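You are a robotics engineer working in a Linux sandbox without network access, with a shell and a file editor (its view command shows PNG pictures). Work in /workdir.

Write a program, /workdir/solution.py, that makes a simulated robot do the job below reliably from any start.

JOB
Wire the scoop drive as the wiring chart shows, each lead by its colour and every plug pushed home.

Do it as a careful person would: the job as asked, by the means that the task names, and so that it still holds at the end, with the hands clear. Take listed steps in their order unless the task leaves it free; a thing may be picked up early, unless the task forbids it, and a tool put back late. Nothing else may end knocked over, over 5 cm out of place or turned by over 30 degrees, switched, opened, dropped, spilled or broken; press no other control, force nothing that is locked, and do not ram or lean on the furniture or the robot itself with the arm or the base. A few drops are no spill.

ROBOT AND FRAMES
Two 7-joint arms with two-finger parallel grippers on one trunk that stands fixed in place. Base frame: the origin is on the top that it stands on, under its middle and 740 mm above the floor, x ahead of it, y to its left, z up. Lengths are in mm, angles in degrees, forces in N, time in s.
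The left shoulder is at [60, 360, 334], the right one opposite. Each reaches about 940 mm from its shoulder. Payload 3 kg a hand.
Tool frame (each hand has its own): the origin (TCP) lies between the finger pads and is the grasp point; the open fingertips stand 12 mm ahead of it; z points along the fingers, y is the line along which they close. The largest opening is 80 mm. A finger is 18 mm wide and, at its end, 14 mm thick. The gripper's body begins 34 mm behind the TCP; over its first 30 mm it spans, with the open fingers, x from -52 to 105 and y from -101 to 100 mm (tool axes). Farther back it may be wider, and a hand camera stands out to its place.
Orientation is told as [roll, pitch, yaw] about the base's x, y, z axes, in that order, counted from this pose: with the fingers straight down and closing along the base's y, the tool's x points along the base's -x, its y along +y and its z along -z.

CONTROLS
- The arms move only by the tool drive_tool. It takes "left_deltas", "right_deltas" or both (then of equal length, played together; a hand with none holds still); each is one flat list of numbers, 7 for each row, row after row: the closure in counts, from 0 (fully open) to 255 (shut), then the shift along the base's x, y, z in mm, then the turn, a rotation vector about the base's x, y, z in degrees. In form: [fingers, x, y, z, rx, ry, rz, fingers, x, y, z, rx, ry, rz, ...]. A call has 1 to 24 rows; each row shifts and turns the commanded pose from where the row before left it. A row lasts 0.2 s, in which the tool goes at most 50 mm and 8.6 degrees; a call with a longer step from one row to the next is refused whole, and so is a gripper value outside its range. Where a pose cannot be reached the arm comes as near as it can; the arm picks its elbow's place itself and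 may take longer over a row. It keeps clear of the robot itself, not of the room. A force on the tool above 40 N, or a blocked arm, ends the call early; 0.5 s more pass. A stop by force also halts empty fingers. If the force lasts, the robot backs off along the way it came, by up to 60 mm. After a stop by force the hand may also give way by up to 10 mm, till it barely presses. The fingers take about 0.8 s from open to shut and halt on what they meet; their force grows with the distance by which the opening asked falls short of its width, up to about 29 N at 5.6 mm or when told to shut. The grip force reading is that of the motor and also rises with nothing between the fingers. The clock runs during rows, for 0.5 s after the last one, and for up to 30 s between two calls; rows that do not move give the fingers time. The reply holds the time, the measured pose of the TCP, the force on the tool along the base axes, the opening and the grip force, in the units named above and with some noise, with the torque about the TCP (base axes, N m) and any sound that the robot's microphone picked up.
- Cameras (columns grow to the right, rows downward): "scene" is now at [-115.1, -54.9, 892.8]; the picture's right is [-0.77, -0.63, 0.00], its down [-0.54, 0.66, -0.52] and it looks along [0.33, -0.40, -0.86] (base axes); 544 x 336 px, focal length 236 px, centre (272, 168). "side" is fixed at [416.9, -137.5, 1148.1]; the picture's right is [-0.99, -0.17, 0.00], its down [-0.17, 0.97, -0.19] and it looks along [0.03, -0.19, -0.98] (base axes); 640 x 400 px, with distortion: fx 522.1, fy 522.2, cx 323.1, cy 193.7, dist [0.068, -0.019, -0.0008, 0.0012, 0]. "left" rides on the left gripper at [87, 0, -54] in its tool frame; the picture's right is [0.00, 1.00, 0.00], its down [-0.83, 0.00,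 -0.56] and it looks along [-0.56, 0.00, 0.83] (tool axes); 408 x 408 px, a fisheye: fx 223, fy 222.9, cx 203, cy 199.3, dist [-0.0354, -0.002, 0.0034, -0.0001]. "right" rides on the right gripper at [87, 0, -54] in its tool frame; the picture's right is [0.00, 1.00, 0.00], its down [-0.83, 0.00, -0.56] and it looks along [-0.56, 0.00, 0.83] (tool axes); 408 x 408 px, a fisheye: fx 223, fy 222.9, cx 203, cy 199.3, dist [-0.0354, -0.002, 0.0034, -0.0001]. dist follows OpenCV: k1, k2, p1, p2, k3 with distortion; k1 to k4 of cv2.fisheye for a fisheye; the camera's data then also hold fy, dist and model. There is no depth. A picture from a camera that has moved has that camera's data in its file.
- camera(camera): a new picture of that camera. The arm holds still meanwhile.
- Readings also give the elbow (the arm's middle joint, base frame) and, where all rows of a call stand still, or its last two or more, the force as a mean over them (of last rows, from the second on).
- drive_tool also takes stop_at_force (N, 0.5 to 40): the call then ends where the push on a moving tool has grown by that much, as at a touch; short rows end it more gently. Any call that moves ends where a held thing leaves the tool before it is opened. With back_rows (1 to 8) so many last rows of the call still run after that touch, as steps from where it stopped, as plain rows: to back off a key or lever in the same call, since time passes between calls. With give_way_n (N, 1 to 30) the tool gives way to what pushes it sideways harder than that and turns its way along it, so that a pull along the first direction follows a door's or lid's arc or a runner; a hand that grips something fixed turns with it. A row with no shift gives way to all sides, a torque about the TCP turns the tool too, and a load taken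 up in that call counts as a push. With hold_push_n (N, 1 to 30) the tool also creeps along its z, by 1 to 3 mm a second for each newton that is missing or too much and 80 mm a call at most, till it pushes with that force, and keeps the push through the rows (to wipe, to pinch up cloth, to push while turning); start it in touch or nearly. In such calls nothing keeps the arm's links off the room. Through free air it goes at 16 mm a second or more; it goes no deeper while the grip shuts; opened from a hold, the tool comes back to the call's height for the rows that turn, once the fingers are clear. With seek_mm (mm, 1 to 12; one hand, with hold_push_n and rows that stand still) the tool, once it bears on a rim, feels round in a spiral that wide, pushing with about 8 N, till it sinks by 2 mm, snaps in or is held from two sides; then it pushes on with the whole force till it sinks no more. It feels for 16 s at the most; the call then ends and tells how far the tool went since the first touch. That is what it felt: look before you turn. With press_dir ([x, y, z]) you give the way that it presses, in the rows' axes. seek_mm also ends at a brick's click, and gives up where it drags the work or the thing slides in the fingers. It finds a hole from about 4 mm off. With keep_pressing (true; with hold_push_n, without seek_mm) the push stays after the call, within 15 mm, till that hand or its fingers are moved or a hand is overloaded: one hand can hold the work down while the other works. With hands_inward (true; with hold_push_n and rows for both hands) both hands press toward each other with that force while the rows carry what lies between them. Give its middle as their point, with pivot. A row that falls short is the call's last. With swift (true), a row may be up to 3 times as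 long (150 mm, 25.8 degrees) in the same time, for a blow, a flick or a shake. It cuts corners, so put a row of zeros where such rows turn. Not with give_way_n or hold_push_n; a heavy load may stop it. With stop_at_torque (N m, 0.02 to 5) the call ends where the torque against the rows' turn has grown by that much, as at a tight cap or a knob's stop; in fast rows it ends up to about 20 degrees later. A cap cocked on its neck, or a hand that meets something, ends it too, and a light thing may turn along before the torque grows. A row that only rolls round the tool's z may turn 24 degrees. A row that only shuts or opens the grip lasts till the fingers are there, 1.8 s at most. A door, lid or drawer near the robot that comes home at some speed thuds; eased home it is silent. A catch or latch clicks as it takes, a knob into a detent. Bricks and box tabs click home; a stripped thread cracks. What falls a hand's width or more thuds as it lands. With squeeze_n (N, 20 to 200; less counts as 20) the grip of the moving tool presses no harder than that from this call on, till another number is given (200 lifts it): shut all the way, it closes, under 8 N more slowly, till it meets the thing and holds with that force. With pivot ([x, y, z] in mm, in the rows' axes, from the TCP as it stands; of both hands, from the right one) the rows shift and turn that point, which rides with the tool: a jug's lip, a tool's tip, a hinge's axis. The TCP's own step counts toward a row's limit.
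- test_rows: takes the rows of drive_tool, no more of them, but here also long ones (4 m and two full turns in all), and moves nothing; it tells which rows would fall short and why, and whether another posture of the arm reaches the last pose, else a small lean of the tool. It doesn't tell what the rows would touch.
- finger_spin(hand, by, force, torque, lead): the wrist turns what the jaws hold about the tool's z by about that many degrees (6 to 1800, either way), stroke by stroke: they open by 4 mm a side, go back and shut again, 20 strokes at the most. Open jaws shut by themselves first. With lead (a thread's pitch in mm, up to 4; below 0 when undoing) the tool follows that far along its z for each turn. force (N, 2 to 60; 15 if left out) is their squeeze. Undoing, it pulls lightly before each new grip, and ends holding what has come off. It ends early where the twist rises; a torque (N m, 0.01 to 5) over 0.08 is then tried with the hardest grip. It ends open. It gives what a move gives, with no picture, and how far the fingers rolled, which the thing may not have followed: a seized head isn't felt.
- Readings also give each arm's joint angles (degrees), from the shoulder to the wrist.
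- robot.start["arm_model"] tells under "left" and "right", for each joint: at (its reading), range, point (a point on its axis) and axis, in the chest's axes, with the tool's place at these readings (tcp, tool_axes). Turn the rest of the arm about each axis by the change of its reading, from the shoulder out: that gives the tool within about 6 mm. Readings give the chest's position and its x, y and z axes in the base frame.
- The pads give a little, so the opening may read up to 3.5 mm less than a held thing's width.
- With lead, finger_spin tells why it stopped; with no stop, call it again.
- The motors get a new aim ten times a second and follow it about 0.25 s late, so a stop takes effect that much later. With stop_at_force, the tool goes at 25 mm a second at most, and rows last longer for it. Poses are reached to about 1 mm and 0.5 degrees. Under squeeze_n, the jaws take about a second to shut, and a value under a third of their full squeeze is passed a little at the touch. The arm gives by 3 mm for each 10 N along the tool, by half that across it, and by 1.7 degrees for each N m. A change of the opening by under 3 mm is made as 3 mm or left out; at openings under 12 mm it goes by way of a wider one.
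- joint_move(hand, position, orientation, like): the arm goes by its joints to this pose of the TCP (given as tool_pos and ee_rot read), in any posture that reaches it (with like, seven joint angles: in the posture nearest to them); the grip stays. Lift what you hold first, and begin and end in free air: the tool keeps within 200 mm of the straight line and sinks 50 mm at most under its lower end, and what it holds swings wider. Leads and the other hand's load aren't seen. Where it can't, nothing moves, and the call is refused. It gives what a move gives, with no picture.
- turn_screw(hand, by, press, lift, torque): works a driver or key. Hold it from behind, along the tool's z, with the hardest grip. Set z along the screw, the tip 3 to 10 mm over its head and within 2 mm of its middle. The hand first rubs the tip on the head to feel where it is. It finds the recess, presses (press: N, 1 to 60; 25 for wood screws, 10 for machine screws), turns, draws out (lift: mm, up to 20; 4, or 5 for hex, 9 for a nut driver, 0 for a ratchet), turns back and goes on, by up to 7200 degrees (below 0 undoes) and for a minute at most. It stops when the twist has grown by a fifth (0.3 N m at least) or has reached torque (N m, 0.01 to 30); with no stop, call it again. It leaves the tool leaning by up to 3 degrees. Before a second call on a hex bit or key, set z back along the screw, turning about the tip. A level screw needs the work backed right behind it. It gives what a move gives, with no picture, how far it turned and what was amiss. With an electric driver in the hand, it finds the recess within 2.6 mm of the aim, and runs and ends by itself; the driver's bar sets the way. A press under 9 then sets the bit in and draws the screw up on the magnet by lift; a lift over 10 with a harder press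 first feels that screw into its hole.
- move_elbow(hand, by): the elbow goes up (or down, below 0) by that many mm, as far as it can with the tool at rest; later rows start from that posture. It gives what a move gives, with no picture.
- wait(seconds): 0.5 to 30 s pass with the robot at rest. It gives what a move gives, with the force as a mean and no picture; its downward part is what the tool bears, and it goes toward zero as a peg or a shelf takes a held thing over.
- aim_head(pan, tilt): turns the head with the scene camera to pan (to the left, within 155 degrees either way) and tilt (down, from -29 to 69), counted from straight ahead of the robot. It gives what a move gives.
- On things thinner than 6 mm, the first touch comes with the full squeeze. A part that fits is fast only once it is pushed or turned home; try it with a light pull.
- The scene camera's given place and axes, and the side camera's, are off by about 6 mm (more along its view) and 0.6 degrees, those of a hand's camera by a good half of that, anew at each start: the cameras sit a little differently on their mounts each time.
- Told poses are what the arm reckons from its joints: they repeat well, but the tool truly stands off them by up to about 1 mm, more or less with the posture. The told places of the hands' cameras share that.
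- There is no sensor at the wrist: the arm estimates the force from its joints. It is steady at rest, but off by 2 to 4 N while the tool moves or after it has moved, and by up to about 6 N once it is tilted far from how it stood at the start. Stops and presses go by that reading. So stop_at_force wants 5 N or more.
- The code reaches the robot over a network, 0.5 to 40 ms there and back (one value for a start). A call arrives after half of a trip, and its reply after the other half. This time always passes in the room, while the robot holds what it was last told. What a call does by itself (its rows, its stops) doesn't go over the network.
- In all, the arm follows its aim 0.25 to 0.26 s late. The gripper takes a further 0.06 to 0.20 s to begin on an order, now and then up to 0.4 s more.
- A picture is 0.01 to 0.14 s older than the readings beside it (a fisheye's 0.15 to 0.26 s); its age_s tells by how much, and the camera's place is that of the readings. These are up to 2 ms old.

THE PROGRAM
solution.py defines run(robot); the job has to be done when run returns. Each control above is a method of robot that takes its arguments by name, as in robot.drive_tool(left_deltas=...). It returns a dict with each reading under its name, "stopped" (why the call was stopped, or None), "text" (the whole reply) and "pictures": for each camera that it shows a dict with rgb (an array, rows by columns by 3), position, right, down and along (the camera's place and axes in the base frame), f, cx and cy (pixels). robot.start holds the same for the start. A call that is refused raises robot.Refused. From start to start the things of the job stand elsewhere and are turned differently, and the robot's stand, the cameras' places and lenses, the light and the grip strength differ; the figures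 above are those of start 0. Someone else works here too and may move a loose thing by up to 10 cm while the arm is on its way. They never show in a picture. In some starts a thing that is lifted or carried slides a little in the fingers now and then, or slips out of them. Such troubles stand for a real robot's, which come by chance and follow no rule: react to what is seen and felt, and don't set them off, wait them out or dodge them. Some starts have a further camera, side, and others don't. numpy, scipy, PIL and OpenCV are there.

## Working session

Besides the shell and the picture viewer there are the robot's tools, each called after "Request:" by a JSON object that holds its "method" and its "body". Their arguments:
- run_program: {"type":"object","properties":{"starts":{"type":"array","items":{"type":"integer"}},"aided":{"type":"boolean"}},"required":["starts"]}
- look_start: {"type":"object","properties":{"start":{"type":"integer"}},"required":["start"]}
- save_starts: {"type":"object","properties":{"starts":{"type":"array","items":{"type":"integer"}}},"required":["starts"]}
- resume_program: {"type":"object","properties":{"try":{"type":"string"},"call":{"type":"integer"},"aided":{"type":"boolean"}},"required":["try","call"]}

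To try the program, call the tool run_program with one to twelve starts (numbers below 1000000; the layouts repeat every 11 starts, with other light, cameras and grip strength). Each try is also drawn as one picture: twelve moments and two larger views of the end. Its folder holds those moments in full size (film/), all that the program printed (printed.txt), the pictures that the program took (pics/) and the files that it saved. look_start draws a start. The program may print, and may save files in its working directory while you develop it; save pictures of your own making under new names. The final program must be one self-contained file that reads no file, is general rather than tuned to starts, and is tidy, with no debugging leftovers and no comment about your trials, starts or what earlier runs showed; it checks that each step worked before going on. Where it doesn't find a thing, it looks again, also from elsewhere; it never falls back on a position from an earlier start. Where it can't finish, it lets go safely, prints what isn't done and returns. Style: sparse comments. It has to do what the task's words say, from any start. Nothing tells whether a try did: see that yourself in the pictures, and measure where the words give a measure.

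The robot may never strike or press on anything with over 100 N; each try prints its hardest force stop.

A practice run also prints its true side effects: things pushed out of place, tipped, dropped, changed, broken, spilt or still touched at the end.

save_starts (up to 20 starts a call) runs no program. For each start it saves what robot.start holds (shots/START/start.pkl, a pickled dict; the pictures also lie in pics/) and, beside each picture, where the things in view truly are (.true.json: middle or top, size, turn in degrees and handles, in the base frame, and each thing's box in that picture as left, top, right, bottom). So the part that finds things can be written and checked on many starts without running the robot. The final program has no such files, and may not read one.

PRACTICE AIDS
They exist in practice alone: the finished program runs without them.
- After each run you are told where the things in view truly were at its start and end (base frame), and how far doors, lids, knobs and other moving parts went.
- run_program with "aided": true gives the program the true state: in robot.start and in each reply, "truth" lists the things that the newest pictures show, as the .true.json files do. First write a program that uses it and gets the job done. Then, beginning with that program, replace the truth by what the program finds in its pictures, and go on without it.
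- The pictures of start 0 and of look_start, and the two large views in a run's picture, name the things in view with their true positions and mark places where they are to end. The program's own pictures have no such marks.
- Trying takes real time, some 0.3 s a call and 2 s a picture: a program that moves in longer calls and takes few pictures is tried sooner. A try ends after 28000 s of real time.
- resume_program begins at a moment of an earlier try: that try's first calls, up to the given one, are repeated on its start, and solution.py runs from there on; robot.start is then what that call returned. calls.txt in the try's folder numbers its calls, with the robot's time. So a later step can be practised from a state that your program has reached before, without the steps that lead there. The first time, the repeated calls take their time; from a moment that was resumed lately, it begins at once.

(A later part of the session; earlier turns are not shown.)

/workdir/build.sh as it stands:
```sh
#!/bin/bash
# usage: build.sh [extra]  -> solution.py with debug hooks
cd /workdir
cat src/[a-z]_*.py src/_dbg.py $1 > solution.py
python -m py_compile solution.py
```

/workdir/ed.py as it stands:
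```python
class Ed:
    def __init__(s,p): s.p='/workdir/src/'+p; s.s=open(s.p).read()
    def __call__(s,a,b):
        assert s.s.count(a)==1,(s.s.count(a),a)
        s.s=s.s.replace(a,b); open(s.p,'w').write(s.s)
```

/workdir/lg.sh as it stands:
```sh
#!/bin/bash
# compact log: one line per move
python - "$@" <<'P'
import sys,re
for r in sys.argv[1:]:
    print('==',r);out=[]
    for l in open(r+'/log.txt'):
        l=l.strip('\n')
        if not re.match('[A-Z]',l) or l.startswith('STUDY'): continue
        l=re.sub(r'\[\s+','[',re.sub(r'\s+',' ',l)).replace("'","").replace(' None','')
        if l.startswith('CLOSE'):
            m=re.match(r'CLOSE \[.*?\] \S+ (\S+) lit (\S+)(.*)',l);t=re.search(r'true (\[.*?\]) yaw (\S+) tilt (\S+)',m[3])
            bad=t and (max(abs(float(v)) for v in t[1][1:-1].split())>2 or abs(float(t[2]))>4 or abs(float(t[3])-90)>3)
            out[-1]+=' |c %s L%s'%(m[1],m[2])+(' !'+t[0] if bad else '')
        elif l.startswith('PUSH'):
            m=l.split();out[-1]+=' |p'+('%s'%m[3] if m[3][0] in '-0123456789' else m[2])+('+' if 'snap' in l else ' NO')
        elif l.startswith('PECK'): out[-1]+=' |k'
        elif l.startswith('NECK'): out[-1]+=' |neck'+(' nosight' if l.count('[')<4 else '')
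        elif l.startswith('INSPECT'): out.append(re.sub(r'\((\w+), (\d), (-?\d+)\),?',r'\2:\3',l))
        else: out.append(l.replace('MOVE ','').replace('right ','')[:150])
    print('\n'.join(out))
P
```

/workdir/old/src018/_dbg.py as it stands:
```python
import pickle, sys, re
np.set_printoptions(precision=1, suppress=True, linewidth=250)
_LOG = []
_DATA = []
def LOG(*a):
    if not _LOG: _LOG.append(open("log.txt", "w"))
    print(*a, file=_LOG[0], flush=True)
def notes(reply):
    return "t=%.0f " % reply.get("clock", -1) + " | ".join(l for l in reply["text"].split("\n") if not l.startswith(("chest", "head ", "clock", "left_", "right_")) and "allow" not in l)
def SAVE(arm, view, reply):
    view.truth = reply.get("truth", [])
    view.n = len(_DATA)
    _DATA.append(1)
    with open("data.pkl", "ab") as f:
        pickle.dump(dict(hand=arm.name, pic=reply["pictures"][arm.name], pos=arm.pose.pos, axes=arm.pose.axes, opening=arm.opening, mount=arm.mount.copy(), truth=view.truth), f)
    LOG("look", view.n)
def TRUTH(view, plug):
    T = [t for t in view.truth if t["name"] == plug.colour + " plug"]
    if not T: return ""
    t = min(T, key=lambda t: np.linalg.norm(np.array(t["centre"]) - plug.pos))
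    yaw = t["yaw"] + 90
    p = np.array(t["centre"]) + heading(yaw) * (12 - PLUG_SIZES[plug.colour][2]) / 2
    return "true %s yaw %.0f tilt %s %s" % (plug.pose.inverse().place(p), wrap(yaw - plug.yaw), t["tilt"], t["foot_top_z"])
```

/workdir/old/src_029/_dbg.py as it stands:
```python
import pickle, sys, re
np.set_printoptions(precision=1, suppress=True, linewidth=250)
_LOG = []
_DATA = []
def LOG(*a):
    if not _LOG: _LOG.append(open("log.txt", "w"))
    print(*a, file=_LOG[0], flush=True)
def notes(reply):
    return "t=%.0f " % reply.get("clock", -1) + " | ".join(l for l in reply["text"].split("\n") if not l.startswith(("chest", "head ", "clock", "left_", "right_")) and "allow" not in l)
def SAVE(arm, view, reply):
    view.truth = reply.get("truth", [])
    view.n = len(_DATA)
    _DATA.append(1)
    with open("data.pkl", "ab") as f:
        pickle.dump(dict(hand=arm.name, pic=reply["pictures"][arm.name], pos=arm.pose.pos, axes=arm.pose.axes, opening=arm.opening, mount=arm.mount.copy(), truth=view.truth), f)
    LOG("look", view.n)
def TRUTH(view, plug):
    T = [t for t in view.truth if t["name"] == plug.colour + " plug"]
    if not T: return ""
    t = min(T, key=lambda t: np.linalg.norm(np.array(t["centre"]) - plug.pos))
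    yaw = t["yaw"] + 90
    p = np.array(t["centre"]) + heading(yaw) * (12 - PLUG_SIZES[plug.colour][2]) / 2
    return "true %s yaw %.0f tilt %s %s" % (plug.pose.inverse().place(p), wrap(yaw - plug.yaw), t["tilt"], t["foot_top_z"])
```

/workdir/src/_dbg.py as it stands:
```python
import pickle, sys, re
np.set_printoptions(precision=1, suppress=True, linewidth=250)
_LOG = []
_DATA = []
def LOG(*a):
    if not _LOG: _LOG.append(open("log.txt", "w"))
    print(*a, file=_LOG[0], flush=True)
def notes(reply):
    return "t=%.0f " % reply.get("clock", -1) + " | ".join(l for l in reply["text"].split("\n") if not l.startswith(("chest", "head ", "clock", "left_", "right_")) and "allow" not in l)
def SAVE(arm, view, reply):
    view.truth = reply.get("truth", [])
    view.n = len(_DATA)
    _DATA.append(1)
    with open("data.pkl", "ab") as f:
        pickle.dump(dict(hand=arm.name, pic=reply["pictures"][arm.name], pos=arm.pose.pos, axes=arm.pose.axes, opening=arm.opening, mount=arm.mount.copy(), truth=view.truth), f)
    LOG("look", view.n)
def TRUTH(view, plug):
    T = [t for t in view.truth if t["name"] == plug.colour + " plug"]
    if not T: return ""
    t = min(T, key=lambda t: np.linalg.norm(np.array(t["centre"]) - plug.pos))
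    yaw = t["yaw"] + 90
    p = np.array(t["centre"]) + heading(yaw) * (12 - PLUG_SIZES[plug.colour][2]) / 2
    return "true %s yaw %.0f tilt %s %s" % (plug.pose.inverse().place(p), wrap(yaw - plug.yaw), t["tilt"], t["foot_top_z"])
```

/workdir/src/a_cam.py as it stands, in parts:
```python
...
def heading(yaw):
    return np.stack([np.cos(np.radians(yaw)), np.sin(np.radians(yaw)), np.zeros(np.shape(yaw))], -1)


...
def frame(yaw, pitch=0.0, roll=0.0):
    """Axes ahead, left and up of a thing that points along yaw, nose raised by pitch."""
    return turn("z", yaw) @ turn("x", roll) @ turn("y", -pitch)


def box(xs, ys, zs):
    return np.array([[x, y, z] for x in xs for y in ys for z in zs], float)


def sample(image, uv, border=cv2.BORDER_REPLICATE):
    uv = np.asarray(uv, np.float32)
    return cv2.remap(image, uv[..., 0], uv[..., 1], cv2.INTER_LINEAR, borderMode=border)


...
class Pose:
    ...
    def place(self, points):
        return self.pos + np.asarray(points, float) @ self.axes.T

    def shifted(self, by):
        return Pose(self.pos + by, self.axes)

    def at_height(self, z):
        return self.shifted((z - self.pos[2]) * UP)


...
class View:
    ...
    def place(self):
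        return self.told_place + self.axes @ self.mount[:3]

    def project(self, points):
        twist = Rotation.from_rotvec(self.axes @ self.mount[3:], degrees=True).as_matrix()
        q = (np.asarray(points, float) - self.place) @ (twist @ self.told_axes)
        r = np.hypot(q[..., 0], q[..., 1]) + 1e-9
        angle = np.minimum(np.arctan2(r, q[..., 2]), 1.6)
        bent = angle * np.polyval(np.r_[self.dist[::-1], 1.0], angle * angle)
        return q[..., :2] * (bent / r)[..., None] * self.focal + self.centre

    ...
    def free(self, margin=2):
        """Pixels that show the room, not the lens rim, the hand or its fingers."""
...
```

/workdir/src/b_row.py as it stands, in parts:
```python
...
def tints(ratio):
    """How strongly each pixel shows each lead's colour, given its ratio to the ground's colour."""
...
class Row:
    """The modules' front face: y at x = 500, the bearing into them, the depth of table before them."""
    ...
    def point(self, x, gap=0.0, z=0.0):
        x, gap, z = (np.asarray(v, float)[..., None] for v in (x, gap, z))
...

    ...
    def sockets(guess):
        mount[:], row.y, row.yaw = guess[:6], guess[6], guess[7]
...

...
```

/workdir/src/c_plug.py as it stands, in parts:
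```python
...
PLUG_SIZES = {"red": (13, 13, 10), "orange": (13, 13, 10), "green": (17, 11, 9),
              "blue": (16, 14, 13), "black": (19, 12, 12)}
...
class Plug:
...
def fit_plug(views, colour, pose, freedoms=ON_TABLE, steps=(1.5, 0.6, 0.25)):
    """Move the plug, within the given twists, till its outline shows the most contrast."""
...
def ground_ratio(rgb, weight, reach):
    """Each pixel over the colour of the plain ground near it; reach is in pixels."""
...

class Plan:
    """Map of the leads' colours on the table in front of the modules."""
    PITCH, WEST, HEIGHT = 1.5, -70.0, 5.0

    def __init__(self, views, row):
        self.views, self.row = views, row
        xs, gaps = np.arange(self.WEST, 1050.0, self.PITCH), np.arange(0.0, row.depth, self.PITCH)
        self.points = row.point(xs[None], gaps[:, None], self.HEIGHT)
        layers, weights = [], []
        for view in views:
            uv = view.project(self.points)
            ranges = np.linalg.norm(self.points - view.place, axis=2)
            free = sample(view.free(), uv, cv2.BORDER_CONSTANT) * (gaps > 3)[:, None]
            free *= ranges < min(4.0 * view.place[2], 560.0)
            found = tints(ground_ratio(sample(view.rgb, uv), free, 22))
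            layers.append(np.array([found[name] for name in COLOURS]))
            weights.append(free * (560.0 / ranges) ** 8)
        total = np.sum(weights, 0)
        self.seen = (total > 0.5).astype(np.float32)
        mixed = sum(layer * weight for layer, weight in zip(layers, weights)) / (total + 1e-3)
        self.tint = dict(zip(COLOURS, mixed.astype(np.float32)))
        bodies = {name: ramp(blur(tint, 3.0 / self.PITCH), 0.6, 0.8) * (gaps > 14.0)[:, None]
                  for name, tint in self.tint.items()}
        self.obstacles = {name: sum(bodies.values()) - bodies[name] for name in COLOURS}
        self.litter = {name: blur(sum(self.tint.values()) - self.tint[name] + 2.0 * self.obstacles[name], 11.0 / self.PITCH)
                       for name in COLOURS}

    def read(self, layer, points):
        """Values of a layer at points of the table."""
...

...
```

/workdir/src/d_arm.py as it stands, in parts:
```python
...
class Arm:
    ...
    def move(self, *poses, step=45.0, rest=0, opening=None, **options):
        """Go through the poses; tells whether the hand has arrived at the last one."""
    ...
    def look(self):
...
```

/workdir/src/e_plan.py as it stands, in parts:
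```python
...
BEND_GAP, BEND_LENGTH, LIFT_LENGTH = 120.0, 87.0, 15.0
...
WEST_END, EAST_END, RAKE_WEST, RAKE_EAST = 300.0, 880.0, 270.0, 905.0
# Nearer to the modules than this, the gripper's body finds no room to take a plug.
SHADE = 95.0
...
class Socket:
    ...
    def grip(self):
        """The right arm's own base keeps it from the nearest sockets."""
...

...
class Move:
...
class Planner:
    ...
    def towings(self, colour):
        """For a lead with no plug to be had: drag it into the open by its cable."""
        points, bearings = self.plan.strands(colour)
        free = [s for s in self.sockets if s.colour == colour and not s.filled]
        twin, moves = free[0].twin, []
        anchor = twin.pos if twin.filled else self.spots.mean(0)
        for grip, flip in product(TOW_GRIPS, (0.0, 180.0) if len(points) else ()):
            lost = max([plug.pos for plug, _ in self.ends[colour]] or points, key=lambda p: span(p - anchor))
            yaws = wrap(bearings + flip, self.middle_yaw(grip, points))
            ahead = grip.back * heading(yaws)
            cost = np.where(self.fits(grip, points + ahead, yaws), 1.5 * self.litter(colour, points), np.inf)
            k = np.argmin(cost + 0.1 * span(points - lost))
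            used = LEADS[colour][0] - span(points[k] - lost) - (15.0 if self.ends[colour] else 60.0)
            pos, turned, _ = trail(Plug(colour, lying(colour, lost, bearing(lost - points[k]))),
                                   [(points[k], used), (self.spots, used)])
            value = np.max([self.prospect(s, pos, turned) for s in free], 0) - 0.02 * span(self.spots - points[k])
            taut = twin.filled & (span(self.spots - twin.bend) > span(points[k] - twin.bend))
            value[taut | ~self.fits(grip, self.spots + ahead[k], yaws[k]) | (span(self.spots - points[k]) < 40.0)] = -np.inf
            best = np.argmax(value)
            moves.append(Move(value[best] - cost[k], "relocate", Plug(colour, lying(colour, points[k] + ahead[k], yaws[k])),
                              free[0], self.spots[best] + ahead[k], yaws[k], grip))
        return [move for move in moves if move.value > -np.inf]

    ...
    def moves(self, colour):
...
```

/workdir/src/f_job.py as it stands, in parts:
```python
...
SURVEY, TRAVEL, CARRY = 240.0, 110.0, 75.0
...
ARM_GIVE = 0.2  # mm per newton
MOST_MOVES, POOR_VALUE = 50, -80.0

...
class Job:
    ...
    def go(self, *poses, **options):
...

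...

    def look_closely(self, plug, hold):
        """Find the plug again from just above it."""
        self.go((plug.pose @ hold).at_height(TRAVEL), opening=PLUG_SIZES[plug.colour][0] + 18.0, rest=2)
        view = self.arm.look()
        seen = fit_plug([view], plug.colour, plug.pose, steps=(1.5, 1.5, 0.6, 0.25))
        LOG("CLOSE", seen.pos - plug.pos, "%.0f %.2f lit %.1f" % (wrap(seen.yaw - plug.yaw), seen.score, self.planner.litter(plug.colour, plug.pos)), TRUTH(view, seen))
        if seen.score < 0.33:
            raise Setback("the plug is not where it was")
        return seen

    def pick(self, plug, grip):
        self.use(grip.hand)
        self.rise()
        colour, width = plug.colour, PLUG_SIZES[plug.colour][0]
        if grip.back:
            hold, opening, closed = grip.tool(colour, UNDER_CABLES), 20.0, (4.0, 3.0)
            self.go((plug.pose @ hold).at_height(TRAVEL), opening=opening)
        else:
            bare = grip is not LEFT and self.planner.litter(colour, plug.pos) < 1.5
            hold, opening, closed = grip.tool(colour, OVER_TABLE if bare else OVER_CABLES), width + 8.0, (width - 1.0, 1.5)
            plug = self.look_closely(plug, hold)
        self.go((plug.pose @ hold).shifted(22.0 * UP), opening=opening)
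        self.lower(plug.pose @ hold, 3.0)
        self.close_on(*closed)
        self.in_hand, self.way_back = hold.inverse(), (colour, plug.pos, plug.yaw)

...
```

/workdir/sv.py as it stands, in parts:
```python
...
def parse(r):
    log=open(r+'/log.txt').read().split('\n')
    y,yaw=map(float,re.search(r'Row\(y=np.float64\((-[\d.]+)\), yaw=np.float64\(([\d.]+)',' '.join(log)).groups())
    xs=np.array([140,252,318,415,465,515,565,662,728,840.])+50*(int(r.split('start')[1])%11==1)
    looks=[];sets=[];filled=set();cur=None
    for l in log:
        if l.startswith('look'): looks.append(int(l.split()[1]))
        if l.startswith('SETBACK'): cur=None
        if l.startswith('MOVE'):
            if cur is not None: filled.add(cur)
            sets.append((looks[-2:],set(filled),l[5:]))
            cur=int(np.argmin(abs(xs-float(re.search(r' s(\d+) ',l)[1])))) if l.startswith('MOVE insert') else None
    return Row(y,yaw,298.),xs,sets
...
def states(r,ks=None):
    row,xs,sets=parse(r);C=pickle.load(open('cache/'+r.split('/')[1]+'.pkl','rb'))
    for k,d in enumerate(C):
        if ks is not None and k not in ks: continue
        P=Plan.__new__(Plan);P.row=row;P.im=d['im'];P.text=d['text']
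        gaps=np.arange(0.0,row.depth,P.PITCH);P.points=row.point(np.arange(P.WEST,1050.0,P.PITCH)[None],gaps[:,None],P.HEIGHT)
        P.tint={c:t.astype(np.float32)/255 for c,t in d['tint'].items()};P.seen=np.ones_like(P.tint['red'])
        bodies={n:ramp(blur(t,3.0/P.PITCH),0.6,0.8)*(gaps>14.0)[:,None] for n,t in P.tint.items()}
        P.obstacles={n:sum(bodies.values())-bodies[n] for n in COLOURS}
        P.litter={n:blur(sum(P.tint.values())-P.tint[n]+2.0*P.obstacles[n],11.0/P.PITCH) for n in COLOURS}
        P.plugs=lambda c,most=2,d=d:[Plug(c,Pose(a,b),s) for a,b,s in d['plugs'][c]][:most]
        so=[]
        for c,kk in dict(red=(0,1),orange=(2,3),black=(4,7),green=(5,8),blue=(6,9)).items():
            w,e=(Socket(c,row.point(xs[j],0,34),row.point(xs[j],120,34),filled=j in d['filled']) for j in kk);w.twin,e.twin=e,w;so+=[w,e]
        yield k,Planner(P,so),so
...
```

View /workdir/v/vs.png

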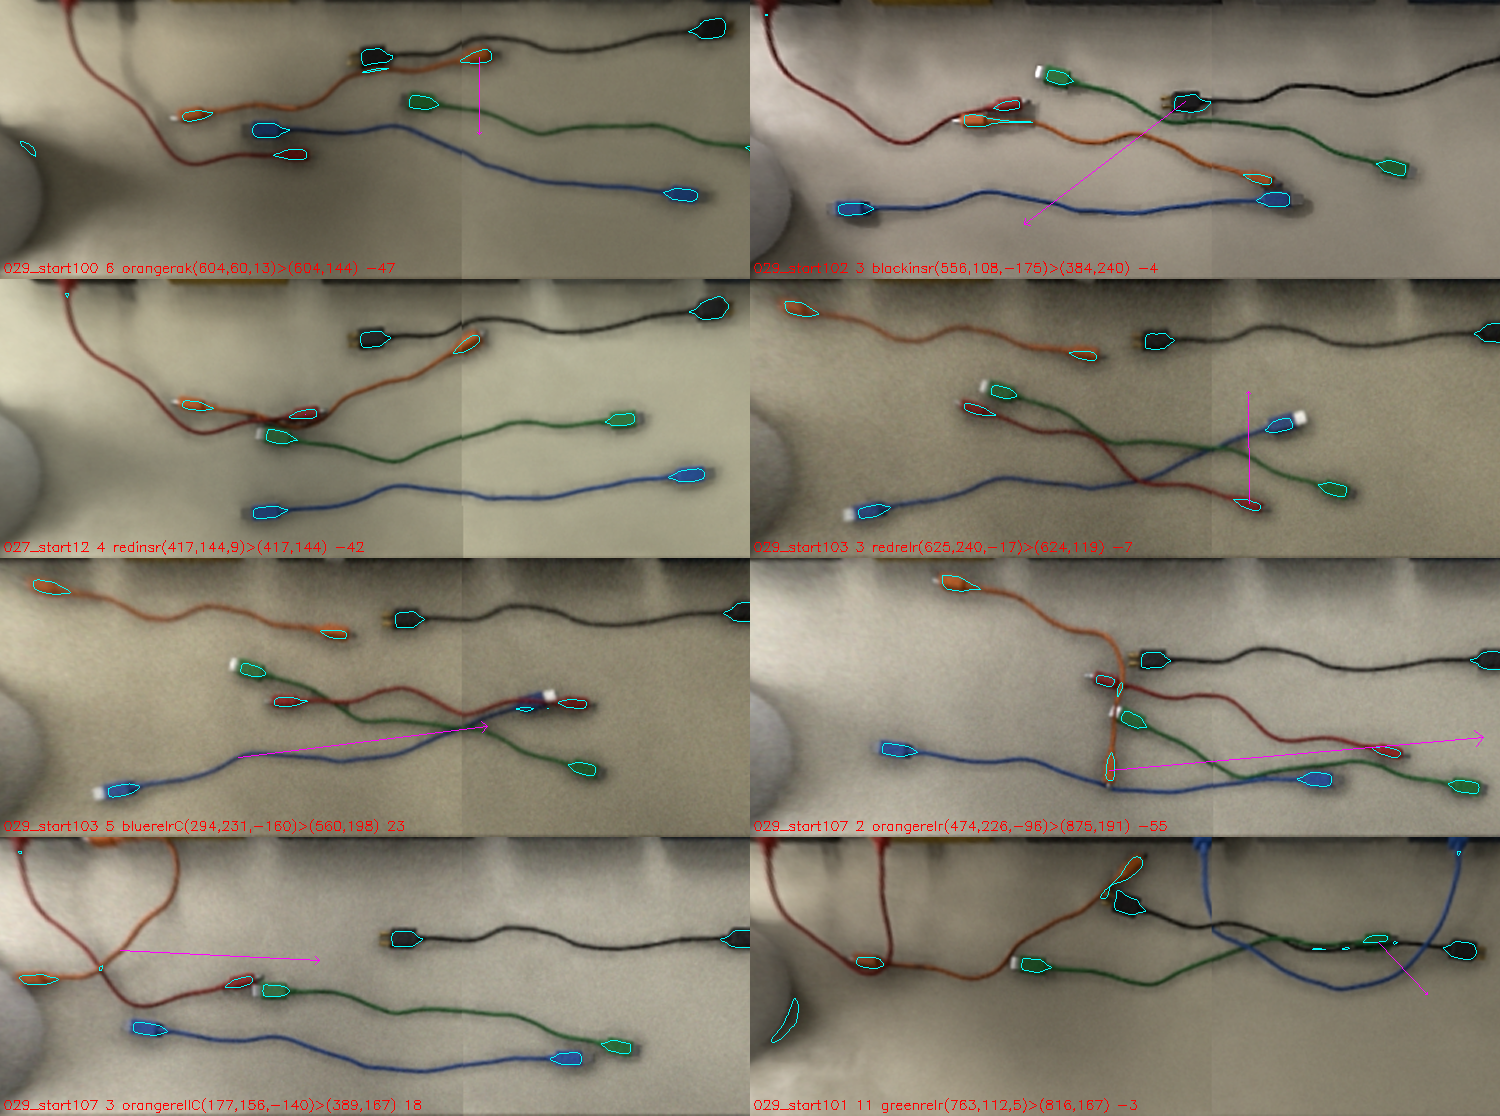

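```bash
cd /workdir && python - <<'E'
from ed import Ed
rep=Ed('c_plug.py')
rep('self.PITCH), 0.6, 0.8)','self.PITCH), 0.7, 0.9)')
rep=Ed('e_plan.py')
rep('''            moves.append(Move(value[best] - cost[k], "relocate",''','''            haste = 0.0 if points[k, 0] < RAKE_WEST else POOR_VALUE - 30.0
            moves.append(Move(value[best] - cost[k] + haste, "relocate",''')
rep('''# Nearer to the modules''','''POOR_VALUE = -80.0
# Nearer to the modules''')
rep=Ed('f_job.py')
rep('MOST_MOVES, POOR_VALUE = 50, -80.0','MOST_MOVES = 50')
E
sed -i 's/3.0\/P.PITCH),0.6,0.8)/3.0\/P.PITCH),0.7,0.9)/' sv.py
cat > x8.py <<'E'
_study = Job.study
def study(self):
    self.right.move(self.right.pose.at_height(240))
    ok = _study(self)
    for k in FILLED: self.sockets[k].filled = True
    return ok
Job.study = study
E
grep -n "MOVE\|t=" runs/029_start107/log.txt | grep -B1 MOVE | cut -c1-60,150-260 | head -20; sed -n 50,110p runs/029_start107/calls.txt | cut -c1-100
```

```text
32:right 9 {} [ 429.3 -321.3  239.9] [10.0, 9.9, 91.6] 0.0 [
39:MOVE rake red (324,46,-2) None s252 via (323,144,0) v-43 
--
49:right 9 {} [ 429.6 -321.   239.9] [9.7, 9.8, 91.6] 0.0 [-
56:MOVE relocate red (298,139,-38) rightR s252 via (767,204,
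--
70:right 9 {} [ 430.  -320.8  239.8] [10.3, 9.9, 92.0] 0.0 [
77:MOVE insert red (471,132,166) leftR s141 via (471,132,166
--
112:right 9 {} [ 429.5 -321.9  239.6] [10.0, 9.7, 91.5] 0.0 
119:MOVE insert red (350,154,17) leftR s252 via (350,154,17)
--
147:right 9 {} [ 429.4 -320.4  239.6] [9.9, 10.0, 91.5] 0.0 
153:MOVE insert black (520,109,-179) right s466 via (371,240
--
173:right 9 {} [ 429.1 -321.5  239.3] [10.2, 9.6, 91.9] 0.0 
179:MOVE insert black (734,137,21) right s662 via (734,137,2
--
199:right 9 {} [ 429.3 -320.6  240.1] [9.8, 9.6, 91.9] 0.0 [
204:MOVE insert green (753,225,-12) right s728 via (732,120,
50 87.9 s drive_tool
51 89.2 s drive_tool
52 90.3 s drive_tool
53 93.9 s drive_tool
54 93.9 s camera
55 96.2 s drive_tool
56 96.2 s camera
57 106.2 s drive_tool
58 108.3 s joint_move
59 110.7 s joint_move
60 114.9 s drive_tool
61 116.4 s drive_tool
62 118.1 s drive_tool
63 118.1 s camera
64 120.4 s drive_tool
65 120.4 s camera
66 122.4 s drive_tool
67 125.3 s drive_tool
68 125.3 s camera
69 126.4 s drive_tool
70 128.6 s drive_tool
71 130.3 s drive_tool
72 131.8 s drive_tool
73 131.8 s test_rows
74 131.8 s test_rows
75 135.9 s drive_tool
76 137.0 s drive_tool
77 137.8 s drive_tool
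78 142.0 s drive_tool
79 143.3 s drive_tool
80 144.0 s drive_tool
81 144.8 s drive_tool
82 149.2 s drive_tool
83 151.4 s joint_move
84 153.2 s joint_move
85 156.7 s drive_tool
86 156.7 s camera
87 158.3 s joint_move
88 160.6 s drive_tool
89 160.6 s camera
90 167.9 s drive_tool
91 170.2 s joint_move
92 172.5 s joint_move
93 176.6 s drive_tool
94 180.1 s drive_tool
95 180.1 s camera
96 181.2 s drive_tool
97 182.6 s drive_tool
98 184.5 s drive_tool
99 185.8 s drive_tool
100 185.8 s test_rows
101 188.1 s drive_tool
102 190.1 s drive_tool
103 191.0 s drive_tool
104 195.4 s drive_tool
105 196.8 s drive_tool
106 197.5 s drive_tool
107 198.2 s drive_tool
108 202.3 s drive_tool
109 204.5 s joint_move
110 206.1 s joint_move
```

```bash
cd /workdir && (cat x8.py; echo 'FILLED=[0]') > x9.py && ./build.sh x9.py
```

```text
(no output)
```

Request:
{"method": "resume_program", "body": {"try": "runs/029_start107", "call": 88}}

```text
start 107: the program crashed; ended at 260 s after 79 calls; force stops 0; side effects: none; picture: runs/030_start107/film.png
truly, at the start (base frame, mm): red lead middle [167.0, -197.0, 3.0]; red plug middle [9.0, -203.0, 7.0], turned 92.0 degrees; red plug middle [324.0, -197.0, 7.0], turned -93.0 degrees; orange lead middle [241.0, -249.0, 4.0]; orange plug middle [106.0, -181.0, 11.0], turned 52.0 degrees; orange plug middle [395.0, -260.0, 7.0], turned -81.0 degrees; black lead middle [702.0, -258.0, 3.0]; black plug middle [519.0, -259.0, 6.0], turned 90.0 degrees; black plug middle [885.0, -258.0, 6.0], turned -90.0 degrees; green lead middle [636.0, -361.0, 3.0]; green plug middle [452.0, -332.0, 6.0], turned 81.0 degrees; green plug middle [821.0, -389.0, 6.0], turned -99.0 degrees; blue lead middle [473.0, -371.0, 3.0]; blue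 plug middle [245.0, -355.0, 7.0], turned 86.0 degrees; blue plug middle [701.0, -387.0, 7.0], turned -94.0 degrees; wiring chart middle [490.0, 34.0, 140.0], turned 0.0 degrees
truly, at the end (base frame, mm): red lead middle [213.0, -282.0, 12.0]; red plug middle [349.0, -305.0, 7.0], turned -76.0 degrees; orange lead middle [237.0, -232.0, 12.0]; orange plug middle [200.0, -153.0, 8.0], turned 118.0 degrees; orange plug middle [129.0, -302.0, 8.0], turned 92.0 degrees; black lead middle [702.0, -258.0, 3.0]; black plug middle [519.0, -259.0, 6.0], turned 90.0 degrees; black plug middle [885.0, -258.0, 6.0], turned -90.0 degrees; green lead middle [568.0, -338.0, 3.0]; green plug middle [383.0, -315.0, 6.0], turned 90.0 degrees; green plug middle [752.0, -374.0, 6.0], turned -101.0 degrees; blue lead middle [473.0, -382.0, 3.0]; blue plug middle [246.0, -355.0, 7.0], turned 82.0 degrees; blue plug middle [701.0, -387.0, 7.0], turned -91.0 degrees; wiring chart middle [490.0, 34.0, 140.0], turned 0.0 degrees; mailer leaflet middle [490.0, 236.0, 133.0], turned -180.0 degrees
truly, parts that move: stapler arm turns from 0 (shut) to 9 (open) degrees: -0 at the start, -0 to -0 on the way, -0 at the end
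Traceback (most recent call last):
  File "solution.py", line 1514, in run
    if not job.study():
           ~~~~~~~~~^^
  File "solution.py", line 1551, in study
    for k in FILLED: self.sockets[k].filled = True
                     ~~~~~~~~~~~~^^^
IndexError: list index out of range
```

```bash
cd /workdir && grep -A2 STUDY runs/029_start107/log.txt; cat > x8.py <<'E'
def study(self):
    self.right.move(self.right.pose.at_height(240))
    self.row = row = Row(*ROW, 298.0)
    self.right.mount[:] = MOUNT
    places = row.point(np.array(XS), 0.0, Z)
    for colour, terminals in dict(red=(0,1),orange=(2,3),black=(4,7),green=(5,8),blue=(6,9)).items():
        west, east = (Socket(colour, places[k], places[k] - BEND_GAP * row.inward, filled=k in FILLED) for k in terminals)
        west.twin, east.twin = east, west
        self.sockets += [west, east]
    return True
Job.study = study
E
cat > rs.py <<'E'
# rs.py run filled...  -> x9.py for resuming
import sys,re
t=' '.join(open(sys.argv[1]+'/log.txt').read().split('\n'))
s=t[t.rindex('STUDY'):]
y,yaw=re.search(r'Row\(y=np.float64\((-[\d.]+)\), yaw=np.float64\(([\d.]+)',s).groups()
a,b,c=[list(map(float,x.split())) for x in re.findall(r'\[([-\d. ]+)\]',s[s.index('}'):])[:3]]
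open('x9.py','w').write(open('x8.py').read()+'ROW=(%s,%s);XS=%s;Z=%s;MOUNT=%s;FILLED=%s\n'%(y,yaw,a,b[0],c,list(map(int,sys.argv[2:]))))
E
python rs.py runs/029_start107 0 && tail -1 x9.py && ./build.sh x9.py
```

```text
STUDY Row(y=np.float64(-151.10449096437944), yaw=np.float64(89.85204595629759), depth=0.0) {'red': [0, 1], 'orange': [2, 3], 'green': [5, 8], 'blue': [6, 9], 'black': [4, 7]} [[140.6 252.4 318.5 415.6 465.7 515.5 565.4 662.4 728.3 840.3]
 [ 34.   34.   34.   34.   34.   34.   34.   34.   34.   34. ]] [ 1.2 -1.2  2.5  0.1  0.1 -0. ]
right 1 {} [ 600.  -318.6  110.3] [0.1, 9.9, 89.6] 22.6 [0.1, 0.2, -1.8] [ 11.  20.  -5. 128. -15.  34. -71.] None t=42 
ROW=(-151.10449096437944,89.85204595629759);XS=[140.6, 252.4, 318.5, 415.6, 465.7, 515.5, 565.4, 662.4, 728.3, 840.3];Z=34.0;MOUNT=[1.2, -1.2, 2.5, 0.1, 0.1, -0.0];FILLED=[0]
```

Request:
{"method": "resume_program", "body": {"try": "runs/029_start107", "call": 88}}

```text
start 107: the program ran to its end; ended at 777 s after 314 calls; force stops 0; side effects: none; picture: runs/031_start107/film.png
truly, at the start (base frame, mm): red lead middle [167.0, -197.0, 3.0]; red plug middle [9.0, -203.0, 7.0], turned 92.0 degrees; red plug middle [324.0, -197.0, 7.0], turned -93.0 degrees; orange lead middle [241.0, -249.0, 4.0]; orange plug middle [106.0, -181.0, 11.0], turned 52.0 degrees; orange plug middle [395.0, -260.0, 7.0], turned -81.0 degrees; black lead middle [702.0, -258.0, 3.0]; black plug middle [519.0, -259.0, 6.0], turned 90.0 degrees; black plug middle [885.0, -258.0, 6.0], turned -90.0 degrees; green lead middle [636.0, -361.0, 3.0]; green plug middle [452.0, -332.0, 6.0], turned 81.0 degrees; green plug middle [821.0, -389.0, 6.0], turned -99.0 degrees; blue lead middle [473.0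, -371.0, 3.0]; blue plug middle [245.0, -355.0, 7.0], turned 86.0 degrees; blue plug middle [701.0, -387.0, 7.0], turned -94.0 degrees; wiring chart middle [490.0, 34.0, 140.0], turned 0.0 degrees
truly, at the end (base frame, mm): red lead middle [206.0, -246.0, 20.0]; red plug middle [140.0, -164.0, 33.0], turned 0.0 degrees; red plug middle [252.0, -164.0, 34.0], turned 0.0 degrees; orange lead middle [236.0, -228.0, 10.0]; orange plug middle [203.0, -154.0, 7.0], turned 179.0 degrees; orange plug middle [122.0, -295.0, 7.0], turned 45.0 degrees; black lead middle [569.0, -249.0, 18.0]; black plug middle [465.0, -163.0, 34.0], turned 0.0 degrees; black plug middle [662.0, -163.0, 34.0], turned 0.0 degrees; green lead middle [616.0, -249.0, 21.0]; green plug middle [515.0, -164.0, 34.0], turned 0.0 degrees; green plug middle [728.0, -164.0, 34.0], turned 0.0 degrees; blue lead middle [707.0, -263.0, 17.0]; blue plug middle [565.0, -162.0, 34.0], turned 0.0 degrees; blue plug middle [840.0, -162.0, 34.0], turned 0.0 degrees; wiring chart middle [490.0, 34.0, 140.0], turned 0.0 degrees
Not done: plugs that are not home: orange, orange
```

```bash
cd /workdir && ./lg.sh runs/031_start107 | head -30; sed -n 5,32p runs/031_start107/log.txt | cut -c1-260
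```

```text
== runs/031_start107
relocate orange (176,158,-140) leftC s319 via (390,167,-140) v19
SETBACK the fingers did not close on the plug [221.3 -273.5 16.8] 0.0 [46. 50. 30. 103. -27. 30. -52.]
relocate orange (177,155,-140) leftC s319 via (390,167,-140) v20
SETBACK the arm fell short [230.1 -269.2 127.9] 20.0 [51. 40. 30. 97. -32. 58. -37.]
relocate orange (174,155,-140) leftC s319 via (390,167,-140) v-22
SETBACK the fingers did not close on the plug [220. -269.9 17.1] 0.0 [44. 51. 31. 104. -29. 30. -50.]
relocate orange (177,154,-140) leftC s319 via (390,167,-140) v-21
SETBACK the arm fell short [227.7 -268.9 123.4] 20.0 [48. 40. 33. 98. -36. 57. -37.]
insert red (350,154,14) leftR s252 via (350,154,14) v22 |c 0.67 L7.5 |p1.1+
relocate orange (179,152,-140) leftC s319 via (401,179,-140) v-59
SETBACK the fingers did not close on the plug [224.3 -266.2 17. ] 0.0 [42. 52. 33. 104. -32. 30. -49.]
relocate orange (182,148,-140) leftC s319 via (401,179,-140) v-58
SETBACK the fingers did not close on the plug [224.9 -266.3 16.8] 0.0 [51. 52. 30. 96. -44. 50. -36.]
insert black (521,109,180) s466 via (383,240,180) v22 -> (719,137,11) |c 0.84 L2.5 |p0.2+
insert black (740,139,18) s662 via (740,139,18) v29 |c 0.90 L2.3 |p0.5+
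insert green (754,225,-11) s728 via (732,132,5) v26 -> (445,160,172) |c 0.73 L3.7
SETBACK the plug slipped out [741.3 -345.1 75.5] 0.0 [19. 41. -18. 105. 21. 24. -6.]
insert green (387,165,174) s515 via (468,120,159) v28 -> (747,227,-16) |c 0.72 L3.0 |p0.0+
insert green (774,239,-19) s728 via (774,239,-19) v29 |c 0.74 L2.3 |p-0.3+
insert blue (699,237,0) s840 via (699,237,0) v29 -> (476,189,170) |c 0.76 L1.3 |p5.7 NO |p0.6+
insert blue (496,236,-172) s565 via (496,236,188) v29 |c 0.73 L2.1 |p-0.2+
INSPECT False [1:1 1:0 0:-100 0:-100 1:0 1:0 1:0 1:0 1:0 1:0]
INSPECT False [1:1 1:0 0:-100 0:-100 1:0 1:0 1:1 1:0 1:0 1:-1]
END [orange, orange] t=777 
look 1
   red [('ins', 350.0, 18), ('rel', 350.0, -51), ('rel', 350.0, -74), ('rak', 350.0, 7)]
   orange [('rel', 176.0, 19), ('rel', 190.0, 18)]
   black [('ins', 521.0, 22), ('rel', 521.0, -5), ('rel', 521.0, -15), ('rel', 521.0, -13), ('rel', 521.0, -34), ('rel', 521.0, -36), ('rak', 521.0, 5), ('rel', 885.0, -10), ('rel', 885.0, -31), ('rak', 885.0, -38)]
   green [('ins', 383.0, 14), ('rel', 383.0, -6), ('rel', 383.0, -14), ('rel', 383.0, -31), ('rel', 383.0, -36), ('rel', 383.0, -40), ('rak', 383.0, -2), ('ins', 753.0, 26), ('rel', 753.0, 5), ('rel', 753.0, 3), ('rel', 753.0, -3), ('rel', 753.0, -153), ('rel'
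   blue [('rel', 248.0, -45), ('ins', 699.0, 23), ('rel', 699.0, -55), ('rel', 699.0, -59), ('rel', 699.0, -63), ('rel', 699.0, -83), ('rel', 699.0, -85), ('rak', 699.0, -5)]
MOVE relocate orange (176,158,-140) leftC s319 via (390,167,-140) v19 None
right 13 {} [ 450.3 -449.9  329.7] [0.2, 0.0, -0.2] 0.0 [-1.5, 1.6, -0.6] [-14. -26.   1. 145.   1.  60. -14.] None t=178 
jump right [ 209.3 -730.1  380. ] [-69. -28.   1. 140.   0.  68.  -1.] None t=180 
jump right [-170.7 -688.   400.1] [-122.  -28.   -3.  137.   -2.   71.    1.] None t=183 
left 14 {} [ 301.1 -261.1  242.2] [0.1, 9.9, -89.7] 79.9 [1.1, -0.5, -1.4] [ 52.  33.  23.  86. -16.  74. -12.] None t=187 
left 4 {} [ 329.4 -269.8   69.2] [-0.2, 10.4, -90.3] 79.9 [0.9, -1.7, 1.0] [ 54.  50.  17.  83. -20.  60. -12.] None t=188 
left 6 {} [ 328.7 -270.6   68. ] [-0.1, 10.4, -90.2] 79.9 [1.3, -1.5, 1.3] [ 54.  50.  17.  82. -20.  60. -12.] None t=191 
look 2
left 6 {} [ 328.7 -270.5   68.7] [-0.1, 10.3, -90.2] 23.3 [1.2, -1.8, 0.6] [ 54.  50.  17.  83. -20.  60. -12.] None t=193 
look 3
left 1 {} [ 328.5 -270.   109.9] [-0.1, 10.2, -90.2] 23.3 [0.7, -1.4, -0.4] [ 54.  46.  18.  84. -19.  63. -12.] None t=196 
left 9 {} [ 219.8 -272.5  110.6] [0.2, -10.0, -140.1] 20.4 [1.9, 0.1, 0.7] [ 40.  40.  36. 107. -22.  37. -54.] None t=198 
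left 2 {} [ 220.2 -270.6   35.9] [-0.1, -9.9, -139.9] 20.4 [1.6, -1.5, 0.3] [ 44.  48.  31. 105. -26.  32. -52.] None t=199 
left 1 {'stop_at_force': 12} [ 219.8 -271.8   16.8] [0.2, -9.9, -139.9] 20.0 [0.4, 1.9, 8.6] [ 46.  50.  30. 103. -27.  30. -52.] None t=200 
left 5 {} [ 221.3 -273.5   16.8] [0.6, -10.0, -139.8] 0.0 [3.1, -2.7, 6.8] [ 46.  50.  30. 103. -27.  30. -52.] None t=202 
SETBACK the fingers did not close on the plug [ 221.3 -273.5   16.8] 0.0 [ 46.  50.  30. 103. -27.  30. -52.]
left 3 {} [ 221.9 -273.6   17.8] [0.6, -10.0, -139.8] 10.0 [0.3, -1.1, -0.7] [ 46.  50.  30. 103. -27.  30. -52.] None t=204 
left 3 {} [ 220.  -271.4  105.6] [0.2, -10.2, -139.8] 10.0 [0.9, -0.4, 0.5] [ 40.  41.  36. 107. -22.  37. -54.] None t=205 
left 1 {} [ 220.2 -271.5  109.9] [0.1, -10.2, -139.8] 10.0 [0.9, 0.0, -0.4] [ 40.  40.  36. 107. -22.  37. -54.] None t=206 
left 23 {} [449.4 149.3 479.8] [-0.3, 0.1, -0.1] 10.0 [-0.2, -2.3, 0.5] [ 16. -22.  10. 119.   4.  82.  25.] None t=211 
jump right [ 210.  -729.7  379.8] [-70. -28.   2. 140.   1.  68.  -1.] None t=214 
jump right [ 450.4 -449.3  329.4] [-39. -28.  24. 145.  12.  62. -23.] None t=215 
```

```bash
cd /workdir && python - <<'E'
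from ed import Ed
rep=Ed('c_plug.py')
rep('''class Plan:
''','''def fit_cable(view, colour, pose):
    """The pose moved sideways and turned till it lies on the cable; from above it, height does not matter."""
    tint = tints(ground_ratio(view.rgb, view.free(), 30))[colour] * view.free()
    stencil = box(np.arange(-14.0, 15.0, 4.0), (0, -1.5, 1.5, -6, 6), [0])
    poses = [pose @ Pose(np.array([0.0, aside, 0.0]), frame(bend))
             for aside in np.arange(-16.0, 17.0) for bend in np.arange(-24.0, 25.0, 6.0)]
    shades = sample(tint, view.project([p.place(stencil) for p in poses]))
    scores = shades @ np.tile([0.4, 0.3, 0.3, -0.5, -0.5], 8) / 8
    return Plug(colour, poses[np.argmax(scores)], scores.max())


class Plan:
''')
rep=Ed('f_job.py')
rep('''    def look_closely(self, plug, hold):
        """Find the plug again from just above it."""
        self.go((plug.pose @ hold).at_height(TRAVEL), opening=PLUG_SIZES[plug.colour][0] + 18.0, rest=2)
        view = self.arm.look()
        seen = fit_plug([view], plug.colour, plug.pose, steps=(1.5, 1.5, 0.6, 0.25))
''','''    def look_closely(self, plug, hold, back):
        """Find the plug, or its cable that far behind it, again from just above."""
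        self.go((plug.pose @ hold).at_height(TRAVEL), opening=PLUG_SIZES[plug.colour][0] + 18.0, rest=2)
        view = self.arm.look()
        if back:
            seen = fit_cable(view, plug.colour, plug.pose.shifted(-back * heading(plug.yaw)))
            seen.pose = seen.pose.shifted(back * heading(seen.yaw))
        else:
            seen = fit_plug([view], plug.colour, plug.pose, steps=(1.5, 1.5, 0.6, 0.25))
''')
rep('''            self.go((plug.pose @ hold).at_height(TRAVEL), opening=opening)
        else:''','''        else:''')
rep('''            plug = self.look_closely(plug, hold)
''','''        plug = self.look_closely(plug, hold, grip.back)
''')
E
./build.sh x9.py
```

```text
(no output)
```

Request:
{"method": "resume_program", "body": {"try": "runs/029_start107", "call": 88}}

```text
start 107: the program ran to its end; ended at 700 s after 283 calls; force stops 1, the hardest at 40 N; side effects: none; picture: runs/032_start107/film.png
truly, at the start (base frame, mm): red lead middle [167.0, -197.0, 3.0]; red plug middle [9.0, -203.0, 7.0], turned 92.0 degrees; red plug middle [324.0, -197.0, 7.0], turned -93.0 degrees; orange lead middle [241.0, -249.0, 4.0]; orange plug middle [106.0, -181.0, 11.0], turned 52.0 degrees; orange plug middle [395.0, -260.0, 7.0], turned -81.0 degrees; black lead middle [702.0, -258.0, 3.0]; black plug middle [519.0, -259.0, 6.0], turned 90.0 degrees; black plug middle [885.0, -258.0, 6.0], turned -90.0 degrees; green lead middle [636.0, -361.0, 3.0]; green plug middle [452.0, -332.0, 6.0], turned 81.0 degrees; green plug middle [821.0, -389.0, 6.0], turned -99.0 degrees; blue lead middle [473.0, -371.0, 3.0]; blue plug middle [245.0, -355.0, 7.0], turned 86.0 degrees; blue plug middle [701.0, -387.0, 7.0], turned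 -94.0 degrees; wiring chart middle [490.0, 34.0, 140.0], turned 0.0 degrees
truly, at the end (base frame, mm): red lead middle [209.0, -245.0, 23.0]; red plug middle [140.0, -164.0, 33.0], turned 0.0 degrees; red plug middle [253.0, -164.0, 34.0], turned 2.0 degrees; orange lead middle [376.0, 60.0, 235.0]; orange plug middle [386.0, -5.0, 127.0], turned -1.0 degrees; black lead middle [569.0, -249.0, 20.0]; black plug middle [465.0, -163.0, 34.0], turned 0.0 degrees; black plug middle [662.0, -163.0, 34.0], turned 0.0 degrees; green lead middle [616.0, -250.0, 24.0]; green plug middle [515.0, -165.0, 35.0], turned 0.0 degrees; green plug middle [728.0, -164.0, 34.0], turned 0.0 degrees; blue lead middle [707.0, -263.0, 19.0]; blue plug middle [565.0, -162.0, 34.0], turned 0.0 degrees; blue plug middle [840.0, -162.0, 34.0], turned 0.0 degrees; wiring chart middle [490.0, 34.0, 140.0], turned 0.0 degrees; mailer leaflet middle [490.0, 236.0, 133.0], turned -180.0 degrees
Not done: plugs that are not home: orange, orange
```

```bash
cd /workdir && ./lg.sh runs/032_start107 | head -30; sed -n 19,42p runs/032_start107/log.txt | cut -c1-220
```

```text
== runs/032_start107
relocate orange (176,158,-140) leftC s319 via (390,167,-140) v19 |c 0.92 L0.7
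SETBACK the fingers did not close on the plug [229.9 -282.6 13.7] 0.0 [47. 52. 28. 101. -26. 30. -47.]
relocate orange (194,161,-130) leftC s319 via (408,174,-130) v18 |c 0.91 L6.8
SETBACK the fingers did not close on the plug [241.5 -280.4 13.7] 0.0 [56. 53. 24. 90. -36. 51. -32.]
relocate orange (180,161,-140) leftC s319 via (390,167,-140) v-21
SETBACK the arm fell short [235.2 -273.8 132.7] 31.1 [46. 42. 36. 95. -37. 61. -33.]
relocate orange (197,162,-130) leftC s319 via (408,174,-130) v-21 |c 0.93 L7.8
SETBACK the fingers did not close on the plug [243.9 -280.3 13.8] 16.3 [51. 56. 30. 88. -41. 54. -25.]
insert red (350,155,16) leftR s252 via (350,155,16) v15 |c 0.67 L12.3 |p1.7+
relocate orange (182,155,-140) leftC s319 via (401,179,-140) v-23 |c 0.95 L0.2
insert black (520,109,179) s466 via (383,240,179) v21 -> (719,137,11) |c 0.84 L3.1 |p-0.8+
insert black (740,140,16) s662 via (740,140,16) v29 |c 0.89 L1.7 |p0.9+
insert green (753,225,-11) s728 via (732,132,6) v27 -> (445,162,172) |c 0.73 L3.5 |p0.4+
insert green (441,179,-176) s515 via (441,179,184) v29 |c 0.70 L2.3 |p-0.3+
insert blue (699,237,0) s840 via (699,237,0) v29 -> (476,189,170) |c 0.78 L2.0 |p-0.2+
insert blue (495,236,-172) s565 via (495,236,188) v29 |c 0.70 L1.3 |p-0.8+
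INSPECT False [1:1 1:1 0:-100 0:-100 1:0 1:-1 1:0 1:0 1:1 1:0]
INSPECT False [1:1 1:1 0:-100 0:-100 1:0 1:-1 1:0 1:0 1:1 1:-1]
END [orange, orange] t=700 stops so far: 1, the hardest at 40 N
left 6 {} [ 329.2 -271.    70. ] [0.0, 9.9, -89.8] 23.3 [1.7, -1.3, -0.3] [ 54.  50.  17.  83. -20.  60. -11.] None t=192 
look 3
left 1 {} [ 329.  -270.9  110.6] [0.0, 9.8, -89.7] 23.3 [0.3, -0.9, -1.1] [ 54.  46.  18.  84. -19.  63. -12.] None t=195 
left 11 {} [ 220.  -271.9  109.3] [0.1, -10.3, -140.4] 31.4 [1.7, -1.6, -0.3] [ 40.  40.  36. 107. -21.  37. -55.] None t=197 
look 4
CLOSE [ 13.6 -15.7   0. ] 6 0.92 lit 0.7 
left 2 {} [ 229.2 -282.2   35.5] [0.0, -9.6, -134.1] 20.4 [1.5, -1.0, -0.2] [ 46.  49.  29. 102. -25.  32. -48.] None t=199 
left 1 {'stop_at_force': 12} [ 229.8 -282.6   13.6] [0.1, -10.1, -133.7] 20.4 [0.9, -1.4, 0.3] [ 47.  52.  28. 101. -25.  30. -47.] None t=200 
left 5 {} [ 229.9 -282.6   13.7] [0.1, -10.1, -133.7] 0.0 [0.9, -1.2, 0.5] [ 47.  52.  28. 101. -26.  30. -47.] None t=202 
SETBACK the fingers did not close on the plug [ 229.9 -282.6   13.7] 0.0 [ 47.  52.  28. 101. -26.  30. -47.]
left 3 {} [ 229.8 -282.6   13.6] [0.1, -10.1, -133.7] 10.0 [1.0, -1.2, 0.5] [ 47.  52.  28. 101. -26.  30. -47.] None t=203 
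left 3 {} [ 229.8 -282.8  110.2] [0.2, -10.1, -133.7] 10.0 [1.0, -1.5, -1.1] [ 42.  41.  34. 104. -21.  37. -49.] None t=204 
left 22 {} [449.7 147.9 479.8] [-0.2, -0.4, -0.1] 10.0 [0.1, 0.2, 0.5] [ 17. -22.   9. 119.   3.  82.  25.] None t=210 
jump right [ 210.5 -730.1  379.9] [-70. -28.   1. 140.   1.  68.  -0.] None t=212 
jump right [ 450.6 -450.3  329.7] [-38. -28.  23. 145.  12.  62. -23.] None t=214 
right 15 {} [ 738.5 -322.3  240. ] [5.0, 9.9, 90.9] 0.0 [-2.3, -2.5, -0.3] [-19.  36.  32.  86. -29.  72. -70.] None t=218 
look 5
jump right [ 738.5 -322.2  240.1] [  4.  31.   2.  87. -11.  68. -80.] None t=220 
right 9 {} [ 429.4 -320.9  239. ] [10.0, 9.8, 92.1] 0.0 [0.5, -0.6, -0.3] [  6. -17.   4. 150.  -8.  58. -77.] None t=223 
look 6
   red [('ins', 349.0, 21), ('rel', 349.0, -48), ('rel', 349.0, -71), ('rak', 349.0, 8)]
   orange [('rel', 179.0, -22), ('rel', 194.0, 18)]
   black [('ins', 520.0, 22), ('rel', 520.0, -6), ('rel', 520.0, -15), ('rel', 520.0, -14), ('rel', 520.0, -34), ('rel', 520.0, -36), ('rak', 520.0, 5), ('rel', 884.0, -10), ('rel', 884.0, -31), ('rak', 884.0, -39)]
   green [('ins', 383.0, 15), ('rel', 383.0, -6), ('rel', 383.0, -14), ('rel', 383.0, -31), ('rel', 383.0, -36), ('rel', 383.0, -39), ('rak', 383.0, -2), ('ins', 753.0, 27), ('rel', 753.0, 6), ('rel', 753.0, 2), ('rel', 
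```

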